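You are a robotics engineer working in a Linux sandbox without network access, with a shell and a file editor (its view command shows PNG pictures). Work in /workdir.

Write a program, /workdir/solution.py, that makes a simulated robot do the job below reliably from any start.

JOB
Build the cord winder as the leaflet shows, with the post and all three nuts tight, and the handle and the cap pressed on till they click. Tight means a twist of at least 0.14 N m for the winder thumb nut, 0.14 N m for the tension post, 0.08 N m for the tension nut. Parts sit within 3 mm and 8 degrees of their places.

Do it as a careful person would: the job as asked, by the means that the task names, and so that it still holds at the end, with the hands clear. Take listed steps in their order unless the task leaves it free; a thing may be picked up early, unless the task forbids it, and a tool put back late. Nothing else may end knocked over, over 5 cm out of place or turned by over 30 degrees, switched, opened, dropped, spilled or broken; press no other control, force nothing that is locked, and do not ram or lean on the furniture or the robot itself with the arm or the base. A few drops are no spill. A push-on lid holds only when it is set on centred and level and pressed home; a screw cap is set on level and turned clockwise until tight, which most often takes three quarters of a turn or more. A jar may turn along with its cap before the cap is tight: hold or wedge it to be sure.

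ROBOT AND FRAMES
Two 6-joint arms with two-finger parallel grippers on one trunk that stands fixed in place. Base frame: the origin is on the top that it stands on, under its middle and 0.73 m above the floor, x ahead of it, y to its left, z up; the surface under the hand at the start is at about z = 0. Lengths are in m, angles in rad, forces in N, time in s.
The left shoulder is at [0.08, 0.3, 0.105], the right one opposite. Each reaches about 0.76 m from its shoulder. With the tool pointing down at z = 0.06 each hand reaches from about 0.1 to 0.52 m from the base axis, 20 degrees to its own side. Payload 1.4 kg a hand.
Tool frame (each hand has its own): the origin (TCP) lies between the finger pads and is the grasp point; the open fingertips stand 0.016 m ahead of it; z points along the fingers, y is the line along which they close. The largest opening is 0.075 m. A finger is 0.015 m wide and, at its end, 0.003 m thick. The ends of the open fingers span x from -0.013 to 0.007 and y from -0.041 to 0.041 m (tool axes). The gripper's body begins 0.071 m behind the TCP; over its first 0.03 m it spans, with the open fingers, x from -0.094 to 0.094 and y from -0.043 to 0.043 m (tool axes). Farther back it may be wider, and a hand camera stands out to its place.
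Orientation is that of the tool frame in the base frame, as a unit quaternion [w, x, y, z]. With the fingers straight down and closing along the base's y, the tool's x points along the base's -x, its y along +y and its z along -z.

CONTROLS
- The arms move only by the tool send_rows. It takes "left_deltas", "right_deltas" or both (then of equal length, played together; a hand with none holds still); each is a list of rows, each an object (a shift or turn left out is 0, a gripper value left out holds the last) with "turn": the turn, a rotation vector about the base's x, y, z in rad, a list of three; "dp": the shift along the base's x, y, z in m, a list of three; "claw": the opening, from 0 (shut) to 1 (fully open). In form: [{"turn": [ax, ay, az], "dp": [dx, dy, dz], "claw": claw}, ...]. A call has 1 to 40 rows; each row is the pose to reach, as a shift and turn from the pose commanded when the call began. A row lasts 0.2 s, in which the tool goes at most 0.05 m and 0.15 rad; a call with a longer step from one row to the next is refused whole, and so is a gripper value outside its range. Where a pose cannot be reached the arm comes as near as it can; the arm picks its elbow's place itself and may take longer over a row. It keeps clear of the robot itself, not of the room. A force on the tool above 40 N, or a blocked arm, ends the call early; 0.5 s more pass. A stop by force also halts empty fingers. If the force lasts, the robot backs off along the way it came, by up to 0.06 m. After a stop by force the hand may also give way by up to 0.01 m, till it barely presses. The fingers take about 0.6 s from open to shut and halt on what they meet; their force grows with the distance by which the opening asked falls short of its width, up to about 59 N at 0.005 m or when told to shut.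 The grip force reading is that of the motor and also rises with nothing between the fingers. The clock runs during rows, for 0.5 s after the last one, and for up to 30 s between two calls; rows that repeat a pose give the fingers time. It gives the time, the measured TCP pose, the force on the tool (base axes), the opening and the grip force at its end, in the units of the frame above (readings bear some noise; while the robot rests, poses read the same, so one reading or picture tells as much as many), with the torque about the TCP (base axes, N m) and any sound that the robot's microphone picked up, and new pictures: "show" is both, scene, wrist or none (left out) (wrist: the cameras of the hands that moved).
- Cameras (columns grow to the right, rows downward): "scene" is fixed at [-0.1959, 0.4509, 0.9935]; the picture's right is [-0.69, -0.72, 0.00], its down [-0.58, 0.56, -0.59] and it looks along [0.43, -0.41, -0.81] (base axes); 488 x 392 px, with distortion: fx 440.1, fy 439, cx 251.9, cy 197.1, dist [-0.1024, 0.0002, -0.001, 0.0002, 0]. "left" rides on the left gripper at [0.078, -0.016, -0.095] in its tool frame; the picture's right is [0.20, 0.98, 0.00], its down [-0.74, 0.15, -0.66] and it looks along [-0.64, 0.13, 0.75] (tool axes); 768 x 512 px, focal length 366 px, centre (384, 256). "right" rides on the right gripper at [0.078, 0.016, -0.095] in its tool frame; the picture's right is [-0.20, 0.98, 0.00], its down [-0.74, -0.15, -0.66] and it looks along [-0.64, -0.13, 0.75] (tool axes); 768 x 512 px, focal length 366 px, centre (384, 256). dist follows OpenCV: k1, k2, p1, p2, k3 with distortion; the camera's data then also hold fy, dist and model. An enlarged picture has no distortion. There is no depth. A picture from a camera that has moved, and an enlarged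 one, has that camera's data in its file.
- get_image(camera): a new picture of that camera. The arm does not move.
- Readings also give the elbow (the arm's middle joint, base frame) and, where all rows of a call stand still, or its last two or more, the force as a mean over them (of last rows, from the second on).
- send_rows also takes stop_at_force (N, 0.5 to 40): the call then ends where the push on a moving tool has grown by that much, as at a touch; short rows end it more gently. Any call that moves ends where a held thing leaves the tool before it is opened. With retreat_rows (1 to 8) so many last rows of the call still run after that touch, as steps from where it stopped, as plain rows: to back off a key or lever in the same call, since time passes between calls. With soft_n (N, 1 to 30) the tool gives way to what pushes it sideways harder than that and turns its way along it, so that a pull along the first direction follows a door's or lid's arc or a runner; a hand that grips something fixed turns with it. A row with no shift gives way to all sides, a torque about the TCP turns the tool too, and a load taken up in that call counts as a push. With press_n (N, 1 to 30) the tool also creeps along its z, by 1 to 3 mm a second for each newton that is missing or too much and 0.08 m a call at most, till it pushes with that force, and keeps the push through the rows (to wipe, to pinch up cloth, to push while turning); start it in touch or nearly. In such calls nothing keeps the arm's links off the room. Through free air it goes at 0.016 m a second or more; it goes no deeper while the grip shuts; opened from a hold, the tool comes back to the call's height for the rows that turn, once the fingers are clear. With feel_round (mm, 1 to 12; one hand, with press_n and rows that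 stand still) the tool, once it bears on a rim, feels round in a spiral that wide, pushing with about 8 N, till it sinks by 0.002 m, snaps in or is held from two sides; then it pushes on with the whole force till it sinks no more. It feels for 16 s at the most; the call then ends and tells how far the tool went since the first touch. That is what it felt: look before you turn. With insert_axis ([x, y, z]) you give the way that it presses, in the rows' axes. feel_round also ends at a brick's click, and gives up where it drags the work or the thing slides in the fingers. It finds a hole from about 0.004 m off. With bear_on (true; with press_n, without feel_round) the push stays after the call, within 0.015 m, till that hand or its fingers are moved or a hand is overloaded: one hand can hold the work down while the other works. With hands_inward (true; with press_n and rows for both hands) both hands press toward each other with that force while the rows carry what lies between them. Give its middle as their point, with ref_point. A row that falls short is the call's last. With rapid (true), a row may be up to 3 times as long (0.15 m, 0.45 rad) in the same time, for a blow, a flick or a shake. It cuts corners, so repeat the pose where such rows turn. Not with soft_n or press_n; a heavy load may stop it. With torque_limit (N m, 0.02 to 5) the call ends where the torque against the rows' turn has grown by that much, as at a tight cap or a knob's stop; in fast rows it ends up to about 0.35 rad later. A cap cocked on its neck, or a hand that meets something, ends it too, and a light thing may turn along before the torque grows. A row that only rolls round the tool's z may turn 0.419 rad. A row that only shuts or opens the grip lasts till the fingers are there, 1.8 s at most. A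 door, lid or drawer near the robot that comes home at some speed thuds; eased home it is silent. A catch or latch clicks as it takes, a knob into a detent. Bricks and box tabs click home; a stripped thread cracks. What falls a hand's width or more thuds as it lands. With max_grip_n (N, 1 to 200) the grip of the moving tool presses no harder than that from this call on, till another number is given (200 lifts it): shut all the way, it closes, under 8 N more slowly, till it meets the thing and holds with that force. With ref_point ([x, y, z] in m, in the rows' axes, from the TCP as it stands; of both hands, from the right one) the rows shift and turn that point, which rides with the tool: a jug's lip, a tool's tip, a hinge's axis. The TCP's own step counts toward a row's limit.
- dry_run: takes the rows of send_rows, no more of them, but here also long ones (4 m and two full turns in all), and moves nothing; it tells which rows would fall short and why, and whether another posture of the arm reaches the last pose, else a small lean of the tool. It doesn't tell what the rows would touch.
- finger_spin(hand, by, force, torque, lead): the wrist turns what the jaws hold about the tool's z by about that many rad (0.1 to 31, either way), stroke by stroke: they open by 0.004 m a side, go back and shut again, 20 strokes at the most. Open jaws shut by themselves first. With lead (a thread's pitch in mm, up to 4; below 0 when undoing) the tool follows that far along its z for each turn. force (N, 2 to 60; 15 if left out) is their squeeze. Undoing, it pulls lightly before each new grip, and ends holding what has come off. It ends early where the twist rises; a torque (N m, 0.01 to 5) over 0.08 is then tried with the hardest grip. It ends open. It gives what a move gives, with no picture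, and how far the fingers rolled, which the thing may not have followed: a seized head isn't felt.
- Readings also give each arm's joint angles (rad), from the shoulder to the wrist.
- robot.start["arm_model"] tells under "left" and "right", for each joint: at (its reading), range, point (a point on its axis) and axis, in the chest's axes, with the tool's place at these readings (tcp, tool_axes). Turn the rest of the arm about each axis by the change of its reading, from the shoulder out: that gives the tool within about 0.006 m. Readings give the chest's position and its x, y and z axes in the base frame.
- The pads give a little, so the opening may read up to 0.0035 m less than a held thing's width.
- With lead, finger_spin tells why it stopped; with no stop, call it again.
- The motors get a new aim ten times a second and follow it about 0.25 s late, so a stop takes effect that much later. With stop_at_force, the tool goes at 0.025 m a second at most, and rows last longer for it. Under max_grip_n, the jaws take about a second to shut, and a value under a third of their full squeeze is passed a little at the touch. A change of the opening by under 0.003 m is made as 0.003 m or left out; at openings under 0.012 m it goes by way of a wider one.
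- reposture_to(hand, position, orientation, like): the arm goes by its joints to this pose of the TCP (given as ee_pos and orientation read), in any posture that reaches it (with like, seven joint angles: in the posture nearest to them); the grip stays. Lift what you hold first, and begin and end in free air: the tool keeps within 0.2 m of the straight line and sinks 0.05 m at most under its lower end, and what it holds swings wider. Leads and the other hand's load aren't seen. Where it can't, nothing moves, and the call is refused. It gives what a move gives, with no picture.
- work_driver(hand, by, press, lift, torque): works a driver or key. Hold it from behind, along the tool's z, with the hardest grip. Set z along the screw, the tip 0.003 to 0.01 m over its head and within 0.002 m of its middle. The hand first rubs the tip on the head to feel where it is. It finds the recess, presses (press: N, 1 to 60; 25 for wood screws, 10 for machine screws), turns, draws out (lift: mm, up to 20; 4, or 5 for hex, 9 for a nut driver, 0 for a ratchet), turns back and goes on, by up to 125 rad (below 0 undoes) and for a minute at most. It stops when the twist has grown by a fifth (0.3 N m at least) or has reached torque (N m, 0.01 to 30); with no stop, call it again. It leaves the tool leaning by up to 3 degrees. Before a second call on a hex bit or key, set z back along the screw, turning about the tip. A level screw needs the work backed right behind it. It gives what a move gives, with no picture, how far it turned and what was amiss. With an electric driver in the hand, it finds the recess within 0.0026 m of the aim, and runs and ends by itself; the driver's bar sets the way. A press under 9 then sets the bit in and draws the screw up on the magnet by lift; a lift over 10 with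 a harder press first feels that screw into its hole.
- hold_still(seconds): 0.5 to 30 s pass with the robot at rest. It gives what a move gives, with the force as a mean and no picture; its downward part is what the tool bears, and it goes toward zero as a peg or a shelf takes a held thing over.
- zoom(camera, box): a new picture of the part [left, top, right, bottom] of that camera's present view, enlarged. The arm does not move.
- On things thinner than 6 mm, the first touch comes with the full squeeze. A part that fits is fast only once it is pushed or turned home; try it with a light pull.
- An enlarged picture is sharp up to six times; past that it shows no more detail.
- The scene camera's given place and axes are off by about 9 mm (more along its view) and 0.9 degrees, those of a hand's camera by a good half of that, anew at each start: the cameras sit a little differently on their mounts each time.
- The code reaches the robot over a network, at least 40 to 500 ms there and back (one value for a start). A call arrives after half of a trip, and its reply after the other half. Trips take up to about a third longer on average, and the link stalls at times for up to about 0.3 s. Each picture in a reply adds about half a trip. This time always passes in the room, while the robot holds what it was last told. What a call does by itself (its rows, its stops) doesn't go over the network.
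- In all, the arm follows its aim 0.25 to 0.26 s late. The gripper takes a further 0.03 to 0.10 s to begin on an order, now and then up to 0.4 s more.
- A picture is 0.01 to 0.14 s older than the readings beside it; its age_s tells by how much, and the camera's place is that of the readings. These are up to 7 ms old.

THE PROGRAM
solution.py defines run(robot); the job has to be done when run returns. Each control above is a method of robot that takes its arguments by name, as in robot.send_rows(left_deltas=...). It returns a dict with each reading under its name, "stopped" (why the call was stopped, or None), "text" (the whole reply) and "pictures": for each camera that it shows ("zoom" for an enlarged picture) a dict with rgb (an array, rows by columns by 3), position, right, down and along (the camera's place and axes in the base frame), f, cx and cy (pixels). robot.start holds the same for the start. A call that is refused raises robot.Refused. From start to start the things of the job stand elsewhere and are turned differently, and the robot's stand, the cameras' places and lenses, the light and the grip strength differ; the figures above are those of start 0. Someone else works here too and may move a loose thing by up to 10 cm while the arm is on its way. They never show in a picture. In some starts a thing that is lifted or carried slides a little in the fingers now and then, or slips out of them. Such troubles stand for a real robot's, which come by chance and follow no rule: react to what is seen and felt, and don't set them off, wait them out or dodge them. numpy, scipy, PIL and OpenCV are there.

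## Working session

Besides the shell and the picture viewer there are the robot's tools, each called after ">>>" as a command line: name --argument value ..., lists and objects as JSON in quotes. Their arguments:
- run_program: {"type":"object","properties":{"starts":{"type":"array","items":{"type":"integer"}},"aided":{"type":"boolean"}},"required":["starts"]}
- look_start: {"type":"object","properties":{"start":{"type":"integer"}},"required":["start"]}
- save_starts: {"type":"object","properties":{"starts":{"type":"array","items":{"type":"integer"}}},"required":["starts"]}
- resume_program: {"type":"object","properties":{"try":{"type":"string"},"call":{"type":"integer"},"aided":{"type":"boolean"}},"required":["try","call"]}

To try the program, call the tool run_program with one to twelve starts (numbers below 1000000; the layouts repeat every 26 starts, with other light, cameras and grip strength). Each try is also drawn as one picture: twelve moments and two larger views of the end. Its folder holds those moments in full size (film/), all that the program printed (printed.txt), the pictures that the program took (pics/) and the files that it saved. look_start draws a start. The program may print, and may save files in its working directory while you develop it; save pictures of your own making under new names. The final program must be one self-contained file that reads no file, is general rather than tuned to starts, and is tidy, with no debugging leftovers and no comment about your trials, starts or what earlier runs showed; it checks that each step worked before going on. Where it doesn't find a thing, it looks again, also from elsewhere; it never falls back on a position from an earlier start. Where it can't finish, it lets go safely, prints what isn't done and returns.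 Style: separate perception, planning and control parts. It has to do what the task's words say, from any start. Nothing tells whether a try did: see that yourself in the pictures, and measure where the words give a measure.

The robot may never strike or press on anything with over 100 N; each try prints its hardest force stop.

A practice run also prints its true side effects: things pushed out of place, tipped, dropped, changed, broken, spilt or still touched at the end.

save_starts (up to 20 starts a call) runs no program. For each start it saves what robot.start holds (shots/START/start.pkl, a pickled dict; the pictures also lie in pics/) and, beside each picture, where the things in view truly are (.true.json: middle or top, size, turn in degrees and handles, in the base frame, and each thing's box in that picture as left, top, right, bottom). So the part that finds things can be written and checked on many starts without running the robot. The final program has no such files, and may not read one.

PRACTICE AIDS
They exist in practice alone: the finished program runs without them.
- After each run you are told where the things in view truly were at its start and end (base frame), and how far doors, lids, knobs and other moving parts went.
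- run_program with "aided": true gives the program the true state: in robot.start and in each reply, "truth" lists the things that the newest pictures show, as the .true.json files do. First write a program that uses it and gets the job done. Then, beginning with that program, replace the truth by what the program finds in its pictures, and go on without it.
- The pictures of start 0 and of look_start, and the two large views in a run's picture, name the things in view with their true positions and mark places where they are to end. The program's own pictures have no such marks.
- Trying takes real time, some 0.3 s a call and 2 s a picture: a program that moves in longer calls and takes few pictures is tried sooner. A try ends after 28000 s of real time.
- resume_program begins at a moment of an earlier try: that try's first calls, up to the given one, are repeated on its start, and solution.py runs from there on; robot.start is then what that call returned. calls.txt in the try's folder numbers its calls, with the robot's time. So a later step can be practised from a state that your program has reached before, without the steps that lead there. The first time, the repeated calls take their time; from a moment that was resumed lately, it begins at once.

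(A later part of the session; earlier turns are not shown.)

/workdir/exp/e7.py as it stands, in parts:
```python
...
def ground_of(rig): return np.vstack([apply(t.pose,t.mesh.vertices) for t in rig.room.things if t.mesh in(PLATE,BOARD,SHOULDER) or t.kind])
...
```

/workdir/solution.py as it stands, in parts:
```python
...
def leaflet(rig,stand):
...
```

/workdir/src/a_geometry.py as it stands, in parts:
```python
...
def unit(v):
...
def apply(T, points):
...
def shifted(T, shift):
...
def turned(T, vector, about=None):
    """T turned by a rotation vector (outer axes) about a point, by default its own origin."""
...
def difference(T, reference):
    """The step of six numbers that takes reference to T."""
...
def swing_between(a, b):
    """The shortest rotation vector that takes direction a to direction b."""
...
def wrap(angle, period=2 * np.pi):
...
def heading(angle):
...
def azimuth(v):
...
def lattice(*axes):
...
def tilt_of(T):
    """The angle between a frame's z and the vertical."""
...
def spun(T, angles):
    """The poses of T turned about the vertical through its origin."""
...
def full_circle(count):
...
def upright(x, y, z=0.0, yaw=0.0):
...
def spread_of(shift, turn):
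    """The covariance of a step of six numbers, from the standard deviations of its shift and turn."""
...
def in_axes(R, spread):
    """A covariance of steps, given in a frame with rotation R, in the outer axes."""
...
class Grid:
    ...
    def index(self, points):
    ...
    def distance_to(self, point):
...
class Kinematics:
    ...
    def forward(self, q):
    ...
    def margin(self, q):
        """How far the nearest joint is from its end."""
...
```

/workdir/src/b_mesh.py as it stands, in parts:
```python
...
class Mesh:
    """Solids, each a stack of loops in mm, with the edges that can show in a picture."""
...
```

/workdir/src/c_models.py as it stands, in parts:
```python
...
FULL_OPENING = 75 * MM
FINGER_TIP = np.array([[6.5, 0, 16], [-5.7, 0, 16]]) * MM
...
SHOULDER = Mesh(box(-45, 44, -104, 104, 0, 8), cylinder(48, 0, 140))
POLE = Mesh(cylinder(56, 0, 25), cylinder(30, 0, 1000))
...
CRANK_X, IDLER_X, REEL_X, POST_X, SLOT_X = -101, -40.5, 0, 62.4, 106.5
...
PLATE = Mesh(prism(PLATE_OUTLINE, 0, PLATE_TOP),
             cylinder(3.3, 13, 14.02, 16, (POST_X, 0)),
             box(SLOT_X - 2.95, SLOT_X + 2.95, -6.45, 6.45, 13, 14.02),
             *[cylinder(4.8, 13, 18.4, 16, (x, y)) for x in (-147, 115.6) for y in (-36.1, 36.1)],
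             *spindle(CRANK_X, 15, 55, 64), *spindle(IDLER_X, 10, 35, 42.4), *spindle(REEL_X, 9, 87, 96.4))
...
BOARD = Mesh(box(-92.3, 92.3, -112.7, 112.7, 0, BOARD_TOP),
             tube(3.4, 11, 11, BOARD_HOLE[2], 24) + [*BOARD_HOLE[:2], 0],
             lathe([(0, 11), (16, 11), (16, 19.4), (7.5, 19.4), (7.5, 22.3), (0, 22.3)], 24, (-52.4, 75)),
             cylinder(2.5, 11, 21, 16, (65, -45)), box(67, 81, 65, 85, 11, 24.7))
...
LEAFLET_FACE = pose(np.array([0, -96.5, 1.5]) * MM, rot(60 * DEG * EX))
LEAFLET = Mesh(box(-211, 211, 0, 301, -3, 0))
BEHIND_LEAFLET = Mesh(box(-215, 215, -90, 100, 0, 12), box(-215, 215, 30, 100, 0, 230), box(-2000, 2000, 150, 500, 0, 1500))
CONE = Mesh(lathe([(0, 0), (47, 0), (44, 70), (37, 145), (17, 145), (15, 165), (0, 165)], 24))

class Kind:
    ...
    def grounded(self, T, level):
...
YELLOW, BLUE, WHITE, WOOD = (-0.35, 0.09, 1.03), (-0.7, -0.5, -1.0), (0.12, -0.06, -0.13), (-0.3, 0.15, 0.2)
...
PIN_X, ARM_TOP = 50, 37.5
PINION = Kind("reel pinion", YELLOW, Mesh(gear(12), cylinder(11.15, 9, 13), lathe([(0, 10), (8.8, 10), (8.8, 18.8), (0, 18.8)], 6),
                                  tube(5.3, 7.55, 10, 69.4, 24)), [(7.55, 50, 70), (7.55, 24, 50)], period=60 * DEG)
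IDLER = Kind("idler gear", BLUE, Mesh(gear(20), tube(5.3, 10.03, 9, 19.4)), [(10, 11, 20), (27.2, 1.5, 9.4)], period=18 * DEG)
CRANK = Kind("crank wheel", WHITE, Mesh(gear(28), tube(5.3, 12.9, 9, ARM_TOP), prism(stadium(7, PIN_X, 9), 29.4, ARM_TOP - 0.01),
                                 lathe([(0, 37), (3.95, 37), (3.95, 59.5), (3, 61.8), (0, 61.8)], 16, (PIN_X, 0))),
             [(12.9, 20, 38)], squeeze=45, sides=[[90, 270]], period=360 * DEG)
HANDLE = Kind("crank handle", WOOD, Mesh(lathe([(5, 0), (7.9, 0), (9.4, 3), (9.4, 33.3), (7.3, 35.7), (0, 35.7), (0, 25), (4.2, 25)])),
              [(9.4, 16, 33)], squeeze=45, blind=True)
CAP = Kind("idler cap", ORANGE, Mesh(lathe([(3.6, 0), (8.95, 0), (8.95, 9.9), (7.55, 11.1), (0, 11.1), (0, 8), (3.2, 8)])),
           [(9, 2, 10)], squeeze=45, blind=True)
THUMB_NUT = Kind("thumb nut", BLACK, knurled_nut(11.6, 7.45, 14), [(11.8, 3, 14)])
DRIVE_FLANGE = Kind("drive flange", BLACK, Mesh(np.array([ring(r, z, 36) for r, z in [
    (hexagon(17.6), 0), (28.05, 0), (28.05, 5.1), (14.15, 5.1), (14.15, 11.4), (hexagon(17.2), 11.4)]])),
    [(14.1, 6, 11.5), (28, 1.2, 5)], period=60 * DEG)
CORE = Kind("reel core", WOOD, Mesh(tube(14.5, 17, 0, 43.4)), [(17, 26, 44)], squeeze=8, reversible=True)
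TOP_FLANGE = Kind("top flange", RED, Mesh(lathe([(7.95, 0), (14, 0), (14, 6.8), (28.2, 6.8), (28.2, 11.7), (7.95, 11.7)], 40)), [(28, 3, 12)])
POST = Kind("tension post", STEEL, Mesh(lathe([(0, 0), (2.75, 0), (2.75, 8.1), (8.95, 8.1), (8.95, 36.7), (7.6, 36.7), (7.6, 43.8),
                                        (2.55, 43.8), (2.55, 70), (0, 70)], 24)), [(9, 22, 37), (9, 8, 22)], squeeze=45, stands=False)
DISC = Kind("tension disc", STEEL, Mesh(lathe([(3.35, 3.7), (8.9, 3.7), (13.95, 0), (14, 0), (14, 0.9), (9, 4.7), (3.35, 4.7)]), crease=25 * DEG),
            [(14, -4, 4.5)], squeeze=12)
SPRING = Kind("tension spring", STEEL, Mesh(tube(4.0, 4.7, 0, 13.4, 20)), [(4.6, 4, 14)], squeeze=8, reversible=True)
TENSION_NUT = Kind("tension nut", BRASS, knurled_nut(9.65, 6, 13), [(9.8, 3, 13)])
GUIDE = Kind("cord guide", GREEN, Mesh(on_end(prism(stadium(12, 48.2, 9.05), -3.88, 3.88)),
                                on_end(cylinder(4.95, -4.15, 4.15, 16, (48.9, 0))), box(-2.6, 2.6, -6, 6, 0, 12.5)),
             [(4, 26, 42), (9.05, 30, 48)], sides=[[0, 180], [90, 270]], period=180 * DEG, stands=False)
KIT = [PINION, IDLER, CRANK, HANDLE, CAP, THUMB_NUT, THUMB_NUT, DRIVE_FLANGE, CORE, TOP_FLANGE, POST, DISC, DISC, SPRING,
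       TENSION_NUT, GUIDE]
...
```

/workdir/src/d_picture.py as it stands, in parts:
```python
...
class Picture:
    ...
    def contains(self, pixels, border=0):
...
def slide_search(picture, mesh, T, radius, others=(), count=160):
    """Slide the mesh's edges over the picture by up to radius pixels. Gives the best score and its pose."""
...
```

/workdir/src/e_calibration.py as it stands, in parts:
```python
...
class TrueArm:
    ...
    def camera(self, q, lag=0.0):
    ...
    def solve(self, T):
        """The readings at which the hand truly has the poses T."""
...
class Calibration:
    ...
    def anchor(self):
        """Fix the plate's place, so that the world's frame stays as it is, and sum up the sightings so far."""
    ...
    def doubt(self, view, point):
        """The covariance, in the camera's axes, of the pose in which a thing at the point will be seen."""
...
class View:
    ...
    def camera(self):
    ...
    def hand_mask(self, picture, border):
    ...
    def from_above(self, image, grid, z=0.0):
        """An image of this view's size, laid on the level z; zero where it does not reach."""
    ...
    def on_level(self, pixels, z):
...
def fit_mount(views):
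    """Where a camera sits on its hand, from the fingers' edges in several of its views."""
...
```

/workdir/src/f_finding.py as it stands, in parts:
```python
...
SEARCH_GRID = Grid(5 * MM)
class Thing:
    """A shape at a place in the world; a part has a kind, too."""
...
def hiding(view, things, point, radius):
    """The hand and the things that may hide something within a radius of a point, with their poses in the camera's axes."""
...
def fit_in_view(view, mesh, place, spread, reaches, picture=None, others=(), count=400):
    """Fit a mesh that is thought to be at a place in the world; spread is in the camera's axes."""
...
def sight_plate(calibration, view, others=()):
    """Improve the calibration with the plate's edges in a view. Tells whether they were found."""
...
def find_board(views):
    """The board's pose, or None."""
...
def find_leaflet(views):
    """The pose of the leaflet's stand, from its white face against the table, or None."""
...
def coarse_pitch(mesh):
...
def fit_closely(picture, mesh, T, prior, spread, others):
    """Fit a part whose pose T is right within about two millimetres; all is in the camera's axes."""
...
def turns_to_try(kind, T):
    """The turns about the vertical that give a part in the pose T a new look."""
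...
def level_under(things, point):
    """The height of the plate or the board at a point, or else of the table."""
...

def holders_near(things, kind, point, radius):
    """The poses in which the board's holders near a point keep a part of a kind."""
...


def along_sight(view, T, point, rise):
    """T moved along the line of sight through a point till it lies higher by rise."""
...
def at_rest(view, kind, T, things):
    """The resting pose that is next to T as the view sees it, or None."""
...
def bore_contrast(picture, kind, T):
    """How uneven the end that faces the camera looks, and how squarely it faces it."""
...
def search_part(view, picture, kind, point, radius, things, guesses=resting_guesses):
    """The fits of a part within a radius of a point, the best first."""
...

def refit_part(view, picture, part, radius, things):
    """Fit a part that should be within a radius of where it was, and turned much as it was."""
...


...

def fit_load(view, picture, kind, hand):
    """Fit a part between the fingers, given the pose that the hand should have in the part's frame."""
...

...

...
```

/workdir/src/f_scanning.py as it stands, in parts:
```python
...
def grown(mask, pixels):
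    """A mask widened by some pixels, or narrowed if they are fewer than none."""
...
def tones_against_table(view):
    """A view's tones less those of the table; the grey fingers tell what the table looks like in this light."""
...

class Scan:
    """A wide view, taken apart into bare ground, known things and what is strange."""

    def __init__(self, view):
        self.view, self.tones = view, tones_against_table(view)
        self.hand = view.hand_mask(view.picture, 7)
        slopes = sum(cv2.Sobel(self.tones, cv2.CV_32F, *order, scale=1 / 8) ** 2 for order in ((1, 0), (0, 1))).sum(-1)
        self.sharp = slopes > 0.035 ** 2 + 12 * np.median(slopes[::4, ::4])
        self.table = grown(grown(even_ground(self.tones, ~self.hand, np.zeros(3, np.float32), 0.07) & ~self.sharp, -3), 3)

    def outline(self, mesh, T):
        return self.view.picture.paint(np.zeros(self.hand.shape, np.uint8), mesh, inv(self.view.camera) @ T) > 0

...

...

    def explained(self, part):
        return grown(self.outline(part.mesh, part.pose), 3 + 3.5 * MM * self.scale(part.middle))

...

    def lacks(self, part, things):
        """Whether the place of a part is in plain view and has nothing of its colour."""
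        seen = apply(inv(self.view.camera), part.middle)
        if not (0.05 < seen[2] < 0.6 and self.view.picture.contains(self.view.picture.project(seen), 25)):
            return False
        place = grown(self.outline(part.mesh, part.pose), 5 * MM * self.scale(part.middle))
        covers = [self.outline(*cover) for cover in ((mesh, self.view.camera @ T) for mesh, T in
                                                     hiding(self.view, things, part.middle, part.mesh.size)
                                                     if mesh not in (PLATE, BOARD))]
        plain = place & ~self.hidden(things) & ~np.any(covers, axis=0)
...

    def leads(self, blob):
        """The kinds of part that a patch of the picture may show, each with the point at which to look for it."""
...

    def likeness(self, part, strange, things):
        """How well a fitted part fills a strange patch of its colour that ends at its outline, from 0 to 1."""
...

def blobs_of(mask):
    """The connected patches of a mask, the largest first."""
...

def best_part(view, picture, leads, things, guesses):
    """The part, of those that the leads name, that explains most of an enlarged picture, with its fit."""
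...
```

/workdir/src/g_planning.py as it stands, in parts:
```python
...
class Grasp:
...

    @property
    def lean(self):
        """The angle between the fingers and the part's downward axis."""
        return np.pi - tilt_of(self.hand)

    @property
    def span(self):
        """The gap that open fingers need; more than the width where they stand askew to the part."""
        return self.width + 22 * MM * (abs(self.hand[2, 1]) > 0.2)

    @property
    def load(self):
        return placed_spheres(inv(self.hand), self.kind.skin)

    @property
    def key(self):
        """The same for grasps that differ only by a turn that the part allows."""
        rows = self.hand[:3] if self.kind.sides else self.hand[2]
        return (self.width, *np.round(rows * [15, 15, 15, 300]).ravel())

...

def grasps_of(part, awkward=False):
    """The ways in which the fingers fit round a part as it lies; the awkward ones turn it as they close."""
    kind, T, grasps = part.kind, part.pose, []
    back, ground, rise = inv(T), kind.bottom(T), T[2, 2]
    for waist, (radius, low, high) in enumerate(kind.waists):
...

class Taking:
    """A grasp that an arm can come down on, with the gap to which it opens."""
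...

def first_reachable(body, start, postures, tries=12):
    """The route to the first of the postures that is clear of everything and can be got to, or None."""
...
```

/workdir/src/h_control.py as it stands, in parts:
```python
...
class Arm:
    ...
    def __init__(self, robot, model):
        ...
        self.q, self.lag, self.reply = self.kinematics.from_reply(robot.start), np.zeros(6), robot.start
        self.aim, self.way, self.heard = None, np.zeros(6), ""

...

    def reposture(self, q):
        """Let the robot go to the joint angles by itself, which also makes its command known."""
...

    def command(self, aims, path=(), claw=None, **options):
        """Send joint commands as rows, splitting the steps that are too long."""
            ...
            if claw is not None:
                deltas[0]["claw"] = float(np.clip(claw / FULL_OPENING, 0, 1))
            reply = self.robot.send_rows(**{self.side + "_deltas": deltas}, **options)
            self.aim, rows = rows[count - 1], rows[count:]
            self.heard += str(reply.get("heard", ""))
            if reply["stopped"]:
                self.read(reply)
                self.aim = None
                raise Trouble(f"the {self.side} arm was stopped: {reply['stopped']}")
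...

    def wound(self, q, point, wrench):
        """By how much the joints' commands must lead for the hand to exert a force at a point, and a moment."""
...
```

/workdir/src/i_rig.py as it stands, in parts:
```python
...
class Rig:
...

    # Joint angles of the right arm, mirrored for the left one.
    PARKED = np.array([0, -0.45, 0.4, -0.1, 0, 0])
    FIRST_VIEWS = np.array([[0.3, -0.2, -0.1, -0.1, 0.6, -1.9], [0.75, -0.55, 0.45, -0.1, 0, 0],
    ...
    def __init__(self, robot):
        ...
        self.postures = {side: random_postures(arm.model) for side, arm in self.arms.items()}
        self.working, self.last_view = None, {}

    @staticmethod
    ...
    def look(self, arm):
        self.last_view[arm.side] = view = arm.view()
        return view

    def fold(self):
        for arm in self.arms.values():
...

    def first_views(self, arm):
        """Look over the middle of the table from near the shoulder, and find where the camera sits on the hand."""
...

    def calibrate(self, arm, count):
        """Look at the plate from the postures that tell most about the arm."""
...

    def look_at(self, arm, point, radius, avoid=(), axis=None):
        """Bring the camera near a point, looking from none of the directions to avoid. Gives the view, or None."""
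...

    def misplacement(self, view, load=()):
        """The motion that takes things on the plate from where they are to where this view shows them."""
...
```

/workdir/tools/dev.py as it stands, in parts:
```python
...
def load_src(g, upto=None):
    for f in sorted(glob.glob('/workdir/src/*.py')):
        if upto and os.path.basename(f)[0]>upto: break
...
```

```bash
cd /workdir && python3 - <<'E'
import re
def edit(p,*pairs):
    p='/workdir/src/'+p; s=open(p).read()
    for a,b in pairs:
        if isinstance(a,tuple):
            i=s.index(a[0]); j=s.index(a[1],i) if a[1] else len(s); s=s[:i]+b+s[j:]
        else:
            assert s.count(a)==1,(p,a,s.count(a)); s=s.replace(a,b)
    open(p,'w').write(s)
open('/workdir/tools/ed.py','w').write('''def edit(p,*pairs):
    p='/workdir/src/'+p; s=open(p).read()
    for a,b in pairs:
        if isinstance(a,tuple):
            assert s.count(a[0])==1,(p,a,s.count(a[0]))
            i=s.index(a[0]); j=s.index(a[1],i+1) if a[1] else len(s); s=s[:i]+b+s[j:]
        else:
            assert s.count(a)==1,(p,a,s.count(a)); s=s.replace(a,b)
    open(p,'w').write(s)
''')
edit('f_scanning.py',
(('class Scan:','    def outline'),'''class Scan:
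    """A wide view, taken apart into bare ground, known things and what is strange."""

    def __init__(self, view):
        self.view, self.tones = view, tones_against_table(view)
        self.hand = view.hand_mask(view.picture, 7)
        slopes = sum(cv2.Sobel(self.tones, cv2.CV_32F, *order, scale=1 / 8) ** 2 for order in ((1, 0), (0, 1))).sum(-1)
        self.sharp = slopes > 0.035 ** 2 + 12 * np.median(slopes[::4, ::4])
        self.table = grown(grown(even_ground(self.tones, ~self.hand, np.zeros(3, np.float32), 0.07) & ~self.sharp, -3), 3)
        self.known = self.strange = np.zeros_like(self.hand)

'''),
(('    def explained(self','    def lacks'),'''    def explain(self, part):
        """Strike a part off what is strange."""
        self.known = self.known | grown(self.outline(part.mesh, part.pose), 3 + 3.5 * MM * self.scale(part.middle))
        self.strange = self.strange & ~self.known

    def compare(self, things, tabletop):
        """Mark as strange what none of the things explains; tabletop holds the search grid's cells on the table."""
        for thing in things:
            if thing.kind:
                self.explain(thing)
            elif thing.mesh in (PLATE, BOARD):
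                self.known = self.known | self.bare_on(thing)
        ground = self.view.on_level(np.indices(self.hand.shape[::-1]).T, 5 * MM)
        strange = tabletop[SEARCH_GRID.index(ground)] & ~self.table & ~self.hidden(things) & ~self.known
        self.strange = grown(grown(grown(strange, 2), -4), 2)

    def plain(self, part, things):
        """Where a part is not hidden by the hand or by another thing."""
        covers = [self.outline(mesh, self.view.camera @ T) for mesh, T in hiding(self.view, things, part.middle, part.mesh.size)
                  if mesh not in (PLATE, BOARD) and np.linalg.norm(apply(T, mesh.centre)) < self.distance(part.middle) + 20 * MM]
        return ~self.hand & ~np.any(covers, axis=0)

    def distance(self, point):
        return np.linalg.norm(point - self.view.camera[:3, 3])

'''),
(('    def lacks','    def leads'),'''    def lacks(self, part, things):
        """Whether the place of a part is in plain view and has nothing of its colour."""
        if self.distance(part.middle) > 0.5 or not self.view.picture.contains(self.view.pixels(part.middle), 25):
            return False
        place = grown(self.outline(part.mesh, part.pose), 6 * MM * self.scale(part.middle))
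        plain = place & self.plain(part, things) & ~self.hidden(things)
        return plain.sum() > 0.8 * place.sum() and (plain & self.coloured(part.kind)).sum() < 0.03 * place.sum()

'''),
(('    def likeness','def blobs_of'),'''    def bears_out(self, part):
        """Whether a fitted part fills a strange patch of its own colour that ends at its outline."""
        inside, scale = self.outline(part.mesh, part.pose) & ~self.hand, self.scale(part.middle)
        around = grown(inside, 4 + 5 * MM * scale) & ~grown(inside, 2 + 1.5 * MM * scale)
        coloured = self.coloured(part.kind)
        if not inside.any():
            return False
        DEV.share = np.array([coloured[inside].mean(), self.strange[inside].mean(), (coloured & ~self.known)[around].mean()])  #DEV
        filled = coloured[inside].mean() > 0.4 and self.strange[inside].mean() > (0.3 if part.kind.tone[2] == WOOD[2] else 0.55)
        return filled and (coloured & ~self.known)[around].mean() < 0.3


'''),
(('def best_part',None),'''def likely_parts(view, picture, leads, things, guesses):
    """Of the kinds that the leads name, those that fit an enlarged picture, the one that explains most of it first."""
    fits = [(fit, kind) for kind, point in leads.items()
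            for fit in search_part(view, picture, kind, point, 9 * MM + 0.4 * kind.mesh.size, things, guesses)[:1]]
    fits = sorted((item for item in fits if item[0].support > 0.35 and item[0].visible > 0.7), key=lambda item: -item[0].evidence)
    DEV.fits = {kind: fit for fit, kind in fits}  #DEV
    return [Thing(kind.mesh, view.camera @ fit.pose, kind) for fit, kind in fits]


class Poll:
    """How a part lies, as several views tell it."""

    def __init__(self, kind):
        self.kind, self.votes = kind, []

    def alike(self, a, b):
        agreement = a[:3, 2] @ b[:3, 2]
        return (abs(agreement) if self.kind.reversible else agreement) > 0.95 and (self.kind is not CRANK or a[:3, 0] @ b[:3, 0] > 0.95)

    def add(self, view, fits, weight):
        fresh = []
        for fit in fits:
            T = view.camera @ fit.pose
            if fit.support > 0.33 and not any(self.alike(T, other) for other, _ in fresh):
                fresh.append((T, weight * (fit.support - 0.27) * max(fit.evidence, 0) / max(fits[0].evidence, 1e-9)))
        self.votes += fresh

    def result(self):
        """The likeliest pose, and by how much it leads."""
        totals = [sum(weight for other, weight in self.votes if self.alike(T, other)) + 1e-3 * own for T, own in self.votes]
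        best = self.votes[int(np.argmax(totals))][0]
        rivals = [total for (T, _), total in zip(self.votes, totals) if not self.alike(T, best)]
        return best @ self.kind.flip if self.kind.reversible and best[2, 2] < 0 else best, max(totals) - max(rivals, default=0.0)
'''))
edit('f_scanning.py',("part.kind.tone[2] == WOOD[2]","part.kind in (HANDLE, CORE)"))
edit('f_finding.py',
(('def refit_part','def fit_load'),'''def refit_part(view, picture, part, radius, things, doubt):
    """Fit a part that should be within a radius of where it was, turned much as it was, and as high within a doubt."""
    back, mesh, R = inv(view.camera), part.mesh, view.camera[:3, :3].T
    window = picture.around(apply(back, part.middle), mesh.size + radius, coarse_pitch(mesh) * 1.3)
    pixels, others = int(radius * window.f / apply(back, part.middle)[2]), hiding(view, things, part.middle, mesh.size)
    fits = []
    for rise in (0, -2 * doubt, 2 * doubt):
        T = along_sight(view, part.pose, part.middle, rise)
        slid = slide_search(window, mesh, back @ T, pixels, others)[1]
        T = back @ shifted(T, apply(view.camera @ slid, mesh.centre) - apply(T, mesh.centre))
        fits.append(fit_closely(picture, mesh, T, T, in_axes(R, spread_of(6 * MM, [1.5 * DEG, 1.5 * DEG, 8 * DEG])), others))
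    fit = max(fits, key=lambda fit: fit.support)
    found = view.camera @ fit.pose
    middle = apply(found, mesh.centre)
    error = np.linalg.norm(fit.pose[:3, 3]) * 0.2 * MM / max(part.kind.waists[:, 0].max(), 0.5 * mesh.size)
    DEV.say('  refit sup %.2f' % fit.support, (middle - part.middle) * 1e3, 'doubt %.1f err %.1f' % (doubt * 1e3, error * 1e3))  #DEV
    fit.pose = back @ along_sight(view, found, middle, (part.middle - middle)[2] * error ** 2 / (error ** 2 + doubt ** 2))
    return fit


def fit_seated(view, picture, kind, seat, things, rises=(0,), turns=None):
    """Fit a part that should be on the axis of its seat, about one of the rises over it, and turned in any way."""
    back = inv(view.camera)
    others = hiding(view, things, apply(seat, kind.mesh.centre), kind.mesh.size)
    spread = in_axes(back[:3, :3], spread_of([1.0 * MM, 1.0 * MM, 4 * MM], [1.5 * DEG, 1.5 * DEG, 6 * DEG]))
    if turns is None:
        turns = np.array([0, -6, 6, -12, 12]) * DEG if kind.sides else turns_to_try(kind, seat)
    guesses = [back @ shifted(T, rise * EZ) for T in spun(seat, turns) for rise in rises]
    window = picture.around(apply(back @ seat, kind.mesh.centre), kind.mesh.size + 8 * MM + max(rises), coarse_pitch(kind.mesh) * 1.3)
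    slid = sorted(((*slide_search(window, kind.mesh, T, 4, others), T) for T in guesses), key=lambda item: -item[0])
    fits = [fit_closely(picture, kind.mesh, T, prior, spread, others) for _, T, prior in slid[:3]]
    return max(fits, key=lambda fit: fit.support * min(fit.visible / 0.4, 1))


'''))
edit('g_planning.py',
('''def grasps_of(part, awkward=False):
    """The ways in which the fingers fit round a part as it lies; the awkward ones turn it as they close."""''','''def grasps_of(part, ground=0.0, awkward=False):
    """The ways in which the fingers fit round a part as it lies over a ground; the awkward ones turn it as they close."""'''),
("back, ground, rise = inv(T), kind.bottom(T), T[2, 2]","back, rise = inv(T), T[2, 2]"),
('''class Taking:''','''def room_below(part, grasp, gap, ground):
    """How far open fingers could sink from a grasp before they meet the ground or a ledge of the part."""
    tips = apply(part.pose @ grasp.hand, np.vstack([FINGER_TIP + sign * (gap / 2 + 1.5 * MM) * EY for sign in (1, -1)]))
    depths = [depth for depth in np.arange(0, 6, 0.5) * MM if part.mesh.distance(apply(inv(part.pose), tips - depth * EZ)).min() < 0]
    return min([tips[:, 2].min() - ground, *depths])


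class Taking:'''),
('''def first_reachable(''','''def arc_nearest(arcs, least=40 * DEG):
    """Of the arcs that are not shorter than least, the one nearest to no turn at all, or None."""
    return min((arc for arc in arcs if arc[1] - arc[0] > least), key=lambda arc: max(arc[0], -arc[1]), default=None)


def first_reachable('''))
edit('h_control.py',
(('    def reposture(self','    def command('),'''    @property
    def twist(self):
        """The moment with which the hand turns what it holds clockwise, as seen from above."""
        return self.reply[self.side + "_moment"][2]

    def reposture(self, q):
        """Let the robot go to the joint angles by itself, which also makes its command known."""
        T = self.kinematics.forward(q)
        x, y, z, w = Rotation.from_matrix(T[:3, :3]).as_quat()
        try:
            reply = self.robot.reposture_to(hand=self.side, position=T[:3, 3].tolist(), orientation=[w, x, y, z])
        except self.robot.Refused:
            self.aim = self.q
        else:
            self.read(reply)
            self.aim = np.array(q)
        self.way = np.zeros(6)

'''),
("            reply = self.robot.send_rows(**{self.side + \"_deltas\": deltas}, **options)\n","""            try:
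                reply = self.robot.send_rows(**{self.side + "_deltas": deltas}, **options)
            except self.robot.Refused as refusal:
                self.aim = None
                raise Trouble(f"a move of the {self.side} arm was refused: {refusal}") from None
"""),
('''    def wound(self''','''    def touch_down(self, T, point, expected, most):
        """Sink slowly from the pose T till a point of the hand's frame is held up. Gives how far it got, or None."""
        for depth in np.arange(expected + 5 * MM, most + 5 * MM, 3 * MM):
            self.glide(shifted(T, -depth * EZ), 2.5 * MM)
            sunk = (apply(T, point) - apply(self.hand, point))[2]
            if sunk < depth - 3.8 * MM:
                return sunk
        return None

    def settle(self, T, point):
        """Make up for what a point of the hand's frame has fallen short of the pose T. Gives what is left of that."""
        for _ in range(3):
            miss = apply(T, point) - apply(self.hand, point)
            if np.linalg.norm(miss[:2]) < 1.8 * MM and miss[2] > -1.2 * MM or miss[2] < -6 * MM:
                break
            self.glide(shifted(T, 0.3 * miss))
        return apply(T, point) - apply(self.hand, point)

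    def wound(self'''))
edit('i_rig.py',
("        self.working, self.last_view = None, {}\n","        self.working, self.hold, self.last_view = None, None, {}\n"),
("    # Joint angles of the right arm, mirrored for the left one.\n    PARKED","    NARROW = 15 * MM\n    # Joint angles of the right arm, mirrored for the left one.\n    PARKED"),
("        self.last_view[arm.side] = view = arm.view()\n","        self.last_view[arm.side] = view = arm.view()\n        DEV.view(self, view)  #DEV\n"),
(('    def fold(self','    def calibrate'),'''    def first_views(self, arm, yaw):
        """Look over the middle of the table from near the shoulder, turned by a yaw."""
        views = []
        self.use(arm)
        for q, gap in zip(self.sided(arm, self.FIRST_VIEWS + [yaw, 0, 0, 0, 0, 0]), (30 * MM, self.NARROW, FULL_OPENING, self.NARROW)):
            route = first_reachable(self.body(arm, gap), arm.q, q[None])
            if route:
                arm.move(route, claw=gap)
                views.append(self.look(arm))
        return views

    def get_bearings(self):
        """Find the plate, the leaflet, the board and the arms' errors. Gives the leaflet's stand and the views taken."""
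        for arm in self.arms.values():
            arm.reposture(self.PARKED)
        views, stand, unseen = [], None, [Thing(LOW_THINGS, np.eye(4))]
        for arm in self.arms.values():
            own = []
            for yaw in (0, 0.3, -0.3, 0.6):
                own += self.first_views(arm, yaw)
                arm.model.mount, support = fit_mount(own[-4:]) if own else (arm.model.mount, 0.0)
                waiting = own if support > 0.35 else []
                for _ in range(2):
                    waiting = [view for view in waiting if not sight_plate(self.calibration, view)]
                if stand is None and own:
                    stand = find_leaflet(views + own)
                    if stand is not None:
                        unseen.append(Thing(TALL_THINGS, stand))
                        self.room.things += [Thing(LEAFLET, stand @ LEAFLET_FACE), Thing(BEHIND_LEAFLET, stand), *unseen]
                if support > 0.35 and stand is not None and self.calibration.plate is not None:
                    break
            else:
                raise Trouble(f"the {arm.side} camera does not show its fingers, the plate and the leaflet")
            self.room.things = [thing for thing in self.room.things if thing.mesh is not PLATE] + [Thing(PLATE, self.calibration.plate)]
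            views += own + self.calibrate(arm, 6)
        self.calibration.anchor()
        stand = next(T for T in (find_leaflet(views[::2]), stand) if T is not None)
        places = {PLATE: self.calibration.plate, LEAFLET: stand @ LEAFLET_FACE, BEHIND_LEAFLET: stand}
        for thing in self.room.things:
            thing.pose = places.get(thing.mesh, thing.pose)
        self.room.things.remove(unseen[1])
        return stand, views

'''),
(('    def look_at(self','    def misplacement'),'''    def look_at(self, point, radius, avoid=(), axis=None):
        """Bring a camera near a point, looking from none of the directions to avoid. Gives its arm and the view."""
        def remoteness(arm):
            distance = np.linalg.norm((arm.kinematics.origin - point)[:2])
            return max(distance, 0.45) - 0.01 * (arm is self.working) + 0.001 * distance

        for arm in sorted(self.arms.values(), key=remoteness):
            body = self.body(arm, self.NARROW)
            route = first_reachable(body, arm.q, viewing_postures(body, arm.q, point, radius, avoid, axis))
            if route:
                self.use(arm)
                arm.move(route, claw=self.NARROW)
                return arm, self.look(arm)
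        raise Trouble("no camera can be brought near enough")

    def sight_board(self, view):
        """Improve the calibration with the board's edges, if the view shows enough of them."""
        for board in (thing for thing in self.room.things if thing.mesh is BOARD):
            spread = 9 * self.calibration.doubt(view, board.middle) + spread_of(3 * MM, 0.5 * DEG)
            fit = fit_in_view(view, BOARD, board.pose, spread, (16, 11, 7, 4, 2.5, 2), count=900)
            DEV.say('  board sup %.2f vis %.2f' % (fit.support, fit.visible), difference(view.camera @ fit.pose, board.pose) * DEV.U6)  #DEV
            if fit.support > 0.45 and fit.visible > 0.3:
                self.calibration.add(view, fit, 0.0)

    def height_doubt(self, view, point):
        """How far off the view may be in the height of a point."""
        up = view.camera[2, :3]
        return 1.5 * np.sqrt(up @ self.calibration.doubt(view, point)[:3, :3] @ up) + 0.5 * MM

'''))
edit('c_models.py',("CONE = Mesh(","""# What the hands keep clear of till the table has been searched: parts anywhere, and cones beside the leaflet.
LOW_THINGS, TALL_THINGS = Mesh(box(-400, 900, -900, 900, 0, 70)), Mesh(box(215, 700, -45, 150, 0, 170))
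CONE = Mesh("""))
E
cat > src/i_survey.py <<'E'


class Survey:
    """Keeps the things in the room in step with what the cameras show, and searches for missing parts."""

    POINTS = lattice(np.arange(-0.15, 0.85, 0.03), np.arange(-0.9, 0.8, 0.03), [5 * MM])

    def __init__(self, rig, stand, views):
        self.rig, self.room, self.stand = rig, rig.room, stand
        self.bare = self.tabletop = np.zeros(SEARCH_GRID.shape, bool)
        self.mounted, self.riddles, self.last_known = set(), [], {}
        for view in views:
            self.chart(Scan(view))
        self.seek_board(views)

    def loose(self, kind=None):
        """The parts that are not on the plate's spindles, or those of one kind."""
        return [thing for thing in self.room.things if thing.kind and kind in (None, thing.kind) and thing not in self.mounted]

    def missing(self):
        known = [thing.kind for thing in self.room.things]
        return {kind for kind in KIT if known.count(kind) < KIT.count(kind)}

    def forget(self, part):
        self.last_known[part.kind] = part.middle
        self.mounted.discard(part)
        if part in self.room.things:
            self.room.things.remove(part)

    def has_board(self):
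        return any(thing.mesh is BOARD for thing in self.room.things)

    def seek_board(self, views):
        place = None if self.has_board() else find_board(views)
        if place is not None:
            self.room.things.append(Thing(BOARD, place))

    def chart(self, scan):
        """Note where the table is bare, and from that how far it reaches and where the cones stand."""
        near = SEARCH_GRID.distance_to(scan.view.camera[:3, 3]) < 1.6 * scan.view.camera[2, 3]
        self.bare = self.bare | grown(scan.view.from_above(scan.table.astype(np.float32), SEARCH_GRID) > 0.9, -1) & near
        if grown(self.bare, -2).any():
            self.tabletop = tabletop_of(self.bare)
            self.room.things = [thing for thing in self.room.things if thing.mesh is not CONE]
            self.room.things += possible_cones(self.stand, grown(self.bare, 1), self.tabletop)

    def notice(self, arm, view):
        """Forget the parts that a view shows to be gone, and find those that are missing. Gives the scan."""
        scan = Scan(view)
        self.chart(scan)
        self.seek_board([view])
        for part in self.loose():
            if scan.lacks(part, self.rig.room_of(arm).without(part).things):
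                DEV.say('  gone', part.kind.name, part.middle * 1e3)  #DEV
                self.forget(part)
        if self.missing():
            scan.compare(self.rig.room_of(arm).things, self.tabletop)
        blobs = blobs_of(scan.strange)
        while blobs and self.missing():
            blob = blobs.pop(0) & scan.strange
            part = self.identify(arm, scan, blob)
            if part:
                self.room.things.append(part)
                scan.explain(part)
                blobs[:0] = blobs_of(grown(grown(blob & scan.strange, -2), 2))
        return scan

    def identify(self, arm, scan, blob):
        """The part that a patch of a view shows, or None; a patch that may be a missing part is kept as a riddle."""
        view, leads = scan.view, scan.leads(blob)
        wanted = {kind: point for kind, point in leads.items() if kind in self.missing()}
        if not wanted:
            return None
        point = np.mean(list(leads.values()), axis=0)
        direction = unit(view.camera[:3, 3] - point)
        if scan.distance(point) < 0.5 and direction[2] > 0.45:
            radius = max(np.linalg.norm(at - point) + 1.3 * kind.mesh.size for kind, at in leads.items()) + 10 * MM
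            picture = arm.enlarged(view, point, radius)
            whole = not (grown(blob, 3) & scan.hand).any() and view.picture.contains(view.pixels(point), 30)
            for guesses, choice in [(resting_guesses, leads), (leaning_guesses, wanted)][:1 + whole]:
                for part in likely_parts(view, picture, choice, self.room.things, guesses):
                    DEV.found(scan, part, guesses, self.is_new(part))  #DEV
                    if scan.bears_out(part) and self.is_new(part):
                        return part
        DEV.say('  riddle', point * 1e3, [k.name.split()[-1] for k in wanted], int(blob.sum() / (scan.scale(point) * MM) ** 2))  #DEV
        self.riddles.append((point, set(wanted), direction))
        return None

    def is_new(self, part):
        return all(np.linalg.norm(other.middle - part.middle) > 0.9 * part.mesh.size for other in self.loose(part.kind))

    def outlooks(self, arm):
        """High postures over the table, and how well each of them shows each of the survey's points."""
        q = self.rig.postures[arm.side][:3000]
        hands = arm.model.hand(q)[:, :3, 3]
        q = q[self.tabletop[SEARCH_GRID.index(hands)] & (hands[:, 2] > 0.11)]
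        shown = [np.clip(sharpness(self.rig.last_view[arm.side], batch, self.POINTS) * 4 - 2.7, 0, 1).astype(np.float16)
                 for batch in np.array_split(q, 30)]
        return q, np.vstack(shown)

    def interest(self, near):
        """How likely a missing part is at each of the survey's points."""
        cells = SEARCH_GRID.index(self.POINTS)
        reach = np.min([np.linalg.norm(self.POINTS - arm.kinematics.origin, axis=1) for arm in self.rig.arms.values()], 0)
        tall = Room(thing for thing in self.room.things if thing.mesh in (SHOULDER, POLE, LEAFLET, BEHIND_LEAFLET))
        able = (reach < 0.8) & (tall.gaps(self.POINTS, 0.0, 10 * MM) > 0) * np.where(self.tabletop, 1, 0.3 * grown(self.tabletop, 20))[cells].astype(bool)
        likely = np.where(self.tabletop[cells], np.where(grown(self.bare, -1)[cells], 0.15, 1.0), 0.3)
        if near is not None:
            likely = 0.01 * likely + 2 * np.exp(-(np.linalg.norm((self.POINTS - near)[:, :2], axis=1) / 0.11) ** 2)
        return able * likely

    def look_about(self, outlooks, interest):
        """Take the view that shows most of what is of interest, and lose interest in what it showed."""
        gains = {arm: shown.astype(np.float32) @ interest * (1.3 if arm is self.rig.working else 1) for arm, (_, shown) in outlooks.items()}
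        for arm in sorted(gains, key=lambda arm: -gains[arm].max(initial=0)):
            q, shown = outlooks[arm]
            route = first_reachable(self.rig.body(arm, Rig.NARROW), arm.q, q[np.argsort(-gains[arm])[:400]])
            if route:
                self.rig.use(arm)
                arm.move(route, claw=Rig.NARROW)
                scan = self.notice(arm, self.rig.look(arm))
                plain = scan.view.from_above(np.float32(~scan.hidden(self.rig.room_of(arm).things)), SEARCH_GRID)
                interest *= 1 - shown[np.abs(q - route[-1]).sum(1).argmin()] * (0.3 + 0.6 * plain[SEARCH_GRID.index(self.POINTS)])
                return

    def solve_riddle(self, kinds, visited):
        """Look closely at the patch that was most often taken for one of the kinds. Tells whether there was one."""
        def beside(point, riddles):
            return [riddle for riddle in riddles if np.linalg.norm((riddle[0] - point)[:2]) < 25 * MM]

        riddles = [riddle for riddle in self.riddles if riddle[1] & kinds and len(beside(riddle[0], visited)) < 2
                   and not any(part.kind in riddle[1] and np.linalg.norm(part.middle - riddle[0]) < part.mesh.size for part in self.loose())]
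        if not riddles:
            return False
        point = max(riddles, key=lambda riddle: min(len(beside(riddle[0], riddles)), 4) - 5 * len(beside(riddle[0], visited)))[0]
        self.riddles = [riddle for riddle in self.riddles if np.linalg.norm((riddle[0] - point)[:2]) >= 25 * MM]
        avoid = [direction for _, _, direction in beside(point, visited)]
        arm, view = self.rig.look_at(point, 45 * MM, avoid)
        visited.append((point, kinds, unit(view.camera[:3, 3] - point)))
        self.notice(arm, view)
        return True

    def search(self, kinds, near=None, views=30):
        """Look about till none of the kinds is missing, beginning near a point if one is given."""
        outlooks = {arm: self.outlooks(arm) for arm in self.rig.arms.values()}
        interest, visited = self.interest(near), []
        for count in range(views):
            wanted = set(kinds) & self.missing()
            if not wanted:
                break
            DEV.say(' search', count, [k.name.split()[-1] for k in wanted], 'interest %.1f' % interest.sum())  #DEV
            if count < (6 if near is None else 0) or count % 3 == 2 or not self.solve_riddle(wanted, visited):
                self.look_about(outlooks, interest)

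    def inspect(self, part):
        """Look closely at a loose part to learn just how it lies. Tells whether it is there."""
        kind, poll, avoid = part.kind, Poll(part.kind), []
        for _ in range(4):
            lying = kind.blind and abs(part.pose[2, 2]) < 0.5
            arm, view = self.rig.look_at(part.middle, part.mesh.size, avoid, part.pose[:3, 2] if lying else None)
            avoid.append(unit(view.camera[:3, 3] - part.middle))
            self.notice(arm, view)
            if part not in self.room.things:
                return False
            picture, others = arm.enlarged(view, part.middle, part.mesh.size + 16 * MM), self.room.without(part).things
            fits = search_part(view, picture, kind, part.middle, 16 * MM, others)
            if not fits or fits[0].support < 0.45 or at_rest(view, kind, view.camera @ fits[0].pose, others) is None:
                fits += search_part(view, picture, kind, part.middle, 12 * MM, others, leaning_guesses)
            fits = sorted((fit for fit in fits if fit.visible > 0.5), key=lambda fit: -fit.evidence)
            unsure = fits and kind.blind and abs(bore_contrast(picture, kind, fits[0].pose)[1]) < 0.3
            poll.add(view, fits, 0.1 if unsure else 1.0)
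            DEV.inspected(view, part, fits, poll)  #DEV
            if poll.votes:
                part.pose, lead = poll.result()
                if lead > 0.12:
                    return True
        if sum(weight for _, weight in poll.votes) < 0.15:
            self.forget(part)
        return part in self.room.things
E
cat > src/j_skills.py <<'E'


# ======================================================================================
# Control: taking, leaving and fitting parts
# ======================================================================================

class Hold:
    """A part in a hand."""

    def __init__(self, rig, arm, part, grasp):
        self.rig, self.arm, self.part, self.kind, self.grasp = rig, arm, part, part.kind, grasp
        self.origin, rig.hold = part.pose, self
        rig.room.things.remove(part)

    @classmethod
    def take(cls, rig, part, taking):
        """Go over a loose part, look at it once more, come down, grip it and lift it."""
        arm, grasp, others = rig.arms[taking.arm.side], taking.grasp, rig.room.without(part).things
        below = room_below(part, grasp, taking.gap, ground_of(part, others))
        view = cls.hover(rig, arm, part, taking)
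        rig.sight_board(view)
        picture = arm.enlarged(view, part.middle, part.mesh.size + 14 * MM)
        fit = refit_part(view, picture, part, 13 * MM, others, rig.height_doubt(view, part.middle))
        DEV.note('refit', view, part=part, fit=fit)  #DEV
        if fit.support < 0.3:
            raise Trouble(f"the {part.kind.name} is not where it was")
        part.pose = view.camera @ fit.pose
        cls.come_down(arm, part, grasp)
        sunk = arm.touch_down(part.pose @ grasp.hand, Grasp.PAD, below, 9 * MM) if below < 4.5 * MM else None
        DEV.say('  touch below %.1f' % (below * 1e3), sunk and sunk * 1e3, arm.force)  #DEV
        if sunk is not None:
            if sunk < below - 7 * MM:
                raise Trouble(f"the fingers met something over the {part.kind.name}")
            part.pose = along_sight(view, part.pose, part.middle, below - sunk)
            arm.glide(shifted(part.pose @ grasp.hand, -min(below, 0.7 * MM) * EZ))
        hold = cls.close(rig, arm, part, grasp)
        arm.withdraw(Taking.LIFT, Taking.DRAW)
        return hold

    @staticmethod
    def hover(rig, arm, part, taking):
        rig.use(arm)
        rig.travel(arm, arm.model.solve(backed_off(part.pose @ taking.grasp.hand, Taking.LIFT, Taking.DRAW)), taking.gap)
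        return rig.look(arm)

    @staticmethod
    def come_down(arm, part, grasp):
        goal = part.pose @ grasp.hand
        arm.glide(backed_off(goal, Taking.LIFT + 2 * MM), 10 * MM)
        arm.trim(Grasp.PAD, apply(goal, Grasp.PAD), 1.5 * MM, 2)
        arm.glide(goal, 7 * MM)
        if (apply(arm.hand, Grasp.PAD) - apply(goal, Grasp.PAD))[2] > 7 * MM:
            raise Trouble(f"the fingers met something over the {part.kind.name}")

    @classmethod
    def close(cls, rig, arm, part, grasp):
        miss = arm.settle(part.pose @ grasp.hand, Grasp.PAD)
        arm.grip(part.kind.squeeze)
        DEV.say('  closed gap %.1f of %.1f' % (arm.gap * 1e3, grasp.width * 1e3), miss * 1e3, arm.force)  #DEV
        if not -4.5 * MM < arm.gap - grasp.width < 2.5 * MM:
            raise Trouble(f"the fingers did not close on the {part.kind.name}")
        return cls(rig, arm, part, grasp.closed(inv(part.pose) @ arm.hand))

    @property
    def pose(self):
        return self.arm.hand @ inv(self.grasp.hand)

    @property
    def foot(self):
        """The middle of the part's lower end, in the hand's frame."""
        return apply(inv(self.grasp.hand), self.kind.height * EZ * (self.pose[2, 2] < 0))

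    def is_held(self):
        return self.arm.gap > max(self.grasp.width - 9 * MM, 3 * MM)

    def look(self):
        """Find how the part sits between the fingers. Gives the view."""
        if not self.is_held():
            raise Trouble(f"the {self.kind.name} has slipped out")
        view = self.rig.look(self.arm)
        picture = self.arm.enlarged(view, apply(self.pose, self.part.mesh.centre), self.part.mesh.size + 6 * MM)
        fit = fit_load(view, picture, self.kind, self.grasp.hand)
        DEV.say('  load sup %.2f' % fit.support, difference(self.arm.model.mount @ fit.pose, inv(self.grasp.hand)) * DEV.U6)  #DEV
        DEV.note('load', view, part=self.part, fit=fit, hand=self.grasp.hand)  #DEV
        if fit.support > 0.25:
            self.grasp = Grasp(self.kind, inv(self.arm.model.mount @ fit.pose), self.grasp.width)
        return view

    def carry_over(self, goal):
        """Carry the part to the lift above the best pose of a goal. Gives that pose."""
        cost, T = goal.best(self.arm.model, self.rig.room_of(self.arm), self.grasp)
        if cost == np.inf:
            cost, T = goal.best(self.arm.model, self.rig.room_of(self.arm), self.grasp, -3 * MM)
        if cost == np.inf:
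            raise Trouble(f"the {self.kind.name} cannot be left as it is held")
        self.rig.travel(self.arm, self.arm.model.solve(shifted(T, goal.lift * EZ) @ self.grasp.hand), load=self.grasp.load)
        return T

    def glide(self, T, pace=15 * MM):
        self.arm.glide(T @ self.grasp.hand, pace)

    def release(self):
        self.arm.relax()
        self.arm.set_gap(min(self.grasp.width + Grasp.ROOM_TO_LEAVE + MM, FULL_OPENING))

    def let_go(self, lift, T=None):
        """Leave the part, which then is at the pose T if that is known better than the hand tells."""
        self.part.pose = self.pose if T is None else T
        self.release()
        self.rig.hold = None
        self.rig.room.things.append(self.part)
        self.arm.withdraw(lift)

    def set_down(self, goal):
        T = self.carry_over(goal)
        self.look()
        self.glide(shifted(T, 6 * MM * EZ))
        self.arm.touch_down(T @ self.grasp.hand, self.foot, -MM, 7 * MM)
        self.let_go(goal.lift, self.kind.grounded(self.pose, self.kind.bottom(T)))

    def gauge(self, view, T):
        """Correct how deep the part is thought to sit in the hand, by standing it where its pose is known to be T."""
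        self.glide(shifted(T, 7 * MM * EZ), 8 * MM)
        sunk = self.arm.touch_down(T @ self.grasp.hand, self.foot, 0.0, 6 * MM)
        DEV.say('  gauge', sunk and sunk * 1e3)  #DEV
        if sunk is not None and abs(sunk) < 6 * MM:
            sight = apply(self.pose, self.part.mesh.centre) - apply(self.arm.hand, view.arm.mount[:3, 3])
            self.grasp.hand = inv(shifted(self.pose, sight * sunk / min(sight[2], -0.05))) @ self.arm.hand
        self.glide(shifted(T, 4 * MM * EZ))

    def lead_through(self, seat, gate, tooth=0.0):
        """Lower the part past a height over its seat at which it may catch. Gives the seat as turned, or None."""
        arm, random, foot = self.arm, np.random.default_rng(round(self.arm.reply["clock"])), self.foot
        for attempt in range(12 if tooth else 6):
            aim = turned(seat, tooth * ((attempt + 1) // 2) * (-1) ** attempt * EZ)
            if attempt > 1 and not tooth:
                aim = shifted(aim, heading(random.uniform(0, 2 * np.pi)) * 0.35 * MM * attempt)
            target = apply(aim @ self.grasp.hand, foot)
            self.glide(shifted(aim, (gate + 3 * MM) * EZ), 8 * MM)
            if not tooth:
                arm.trim(foot, target, 0.5 * MM, 4)
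            e0 = apply(arm.hand, foot) - target  #DEV
            self.glide(shifted(aim, (gate - 7 * MM) * EZ), 2.5 * MM)
            DEV.gate(self, gate, attempt, e0, apply(arm.hand, foot) - target)  #DEV
            if (apply(arm.hand, foot) - target)[2] < gate - 2.8 * MM:
                return aim
        return None

    def press_home(self):
        """Press down ever harder till the part clicks. Tells whether it did."""
        arm = self.arm
        arm.grip(200)
        for force in (8, 15, 22, 28, 34, 40, 45):
            if self.rig.clicked() or arm.force[2] > 32:
                break
            arm.exert(self.pose[:3, 3], -force * EZ)
            DEV.say('  press', force, arm.force, self.pose[2, 3] * 1e3, arm.heard)  #DEV
        return self.rig.clicked()


class Screwing:
    """Turns a part that sits on its thread home, stroke by stroke, and tightens it."""

    def __init__(self, hold, seat, twist):
        self.hold, self.arm, self.axis, self.twist = hold, hold.arm, seat[:3, 3], twist
        self.body = hold.rig.body(hold.arm, hold.grasp.width + Grasp.ROOM_TO_LEAVE + MM)
        self.squeeze = 80 * twist + 4

    def arc_of(self, hand):
        return arc_nearest(screwing_arcs(self.body, hand, self.axis, MM))

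    def run(self):
        """Tells whether the part has become tight."""
        arm, kind = self.arm, self.hold.kind
        self.start_thread()
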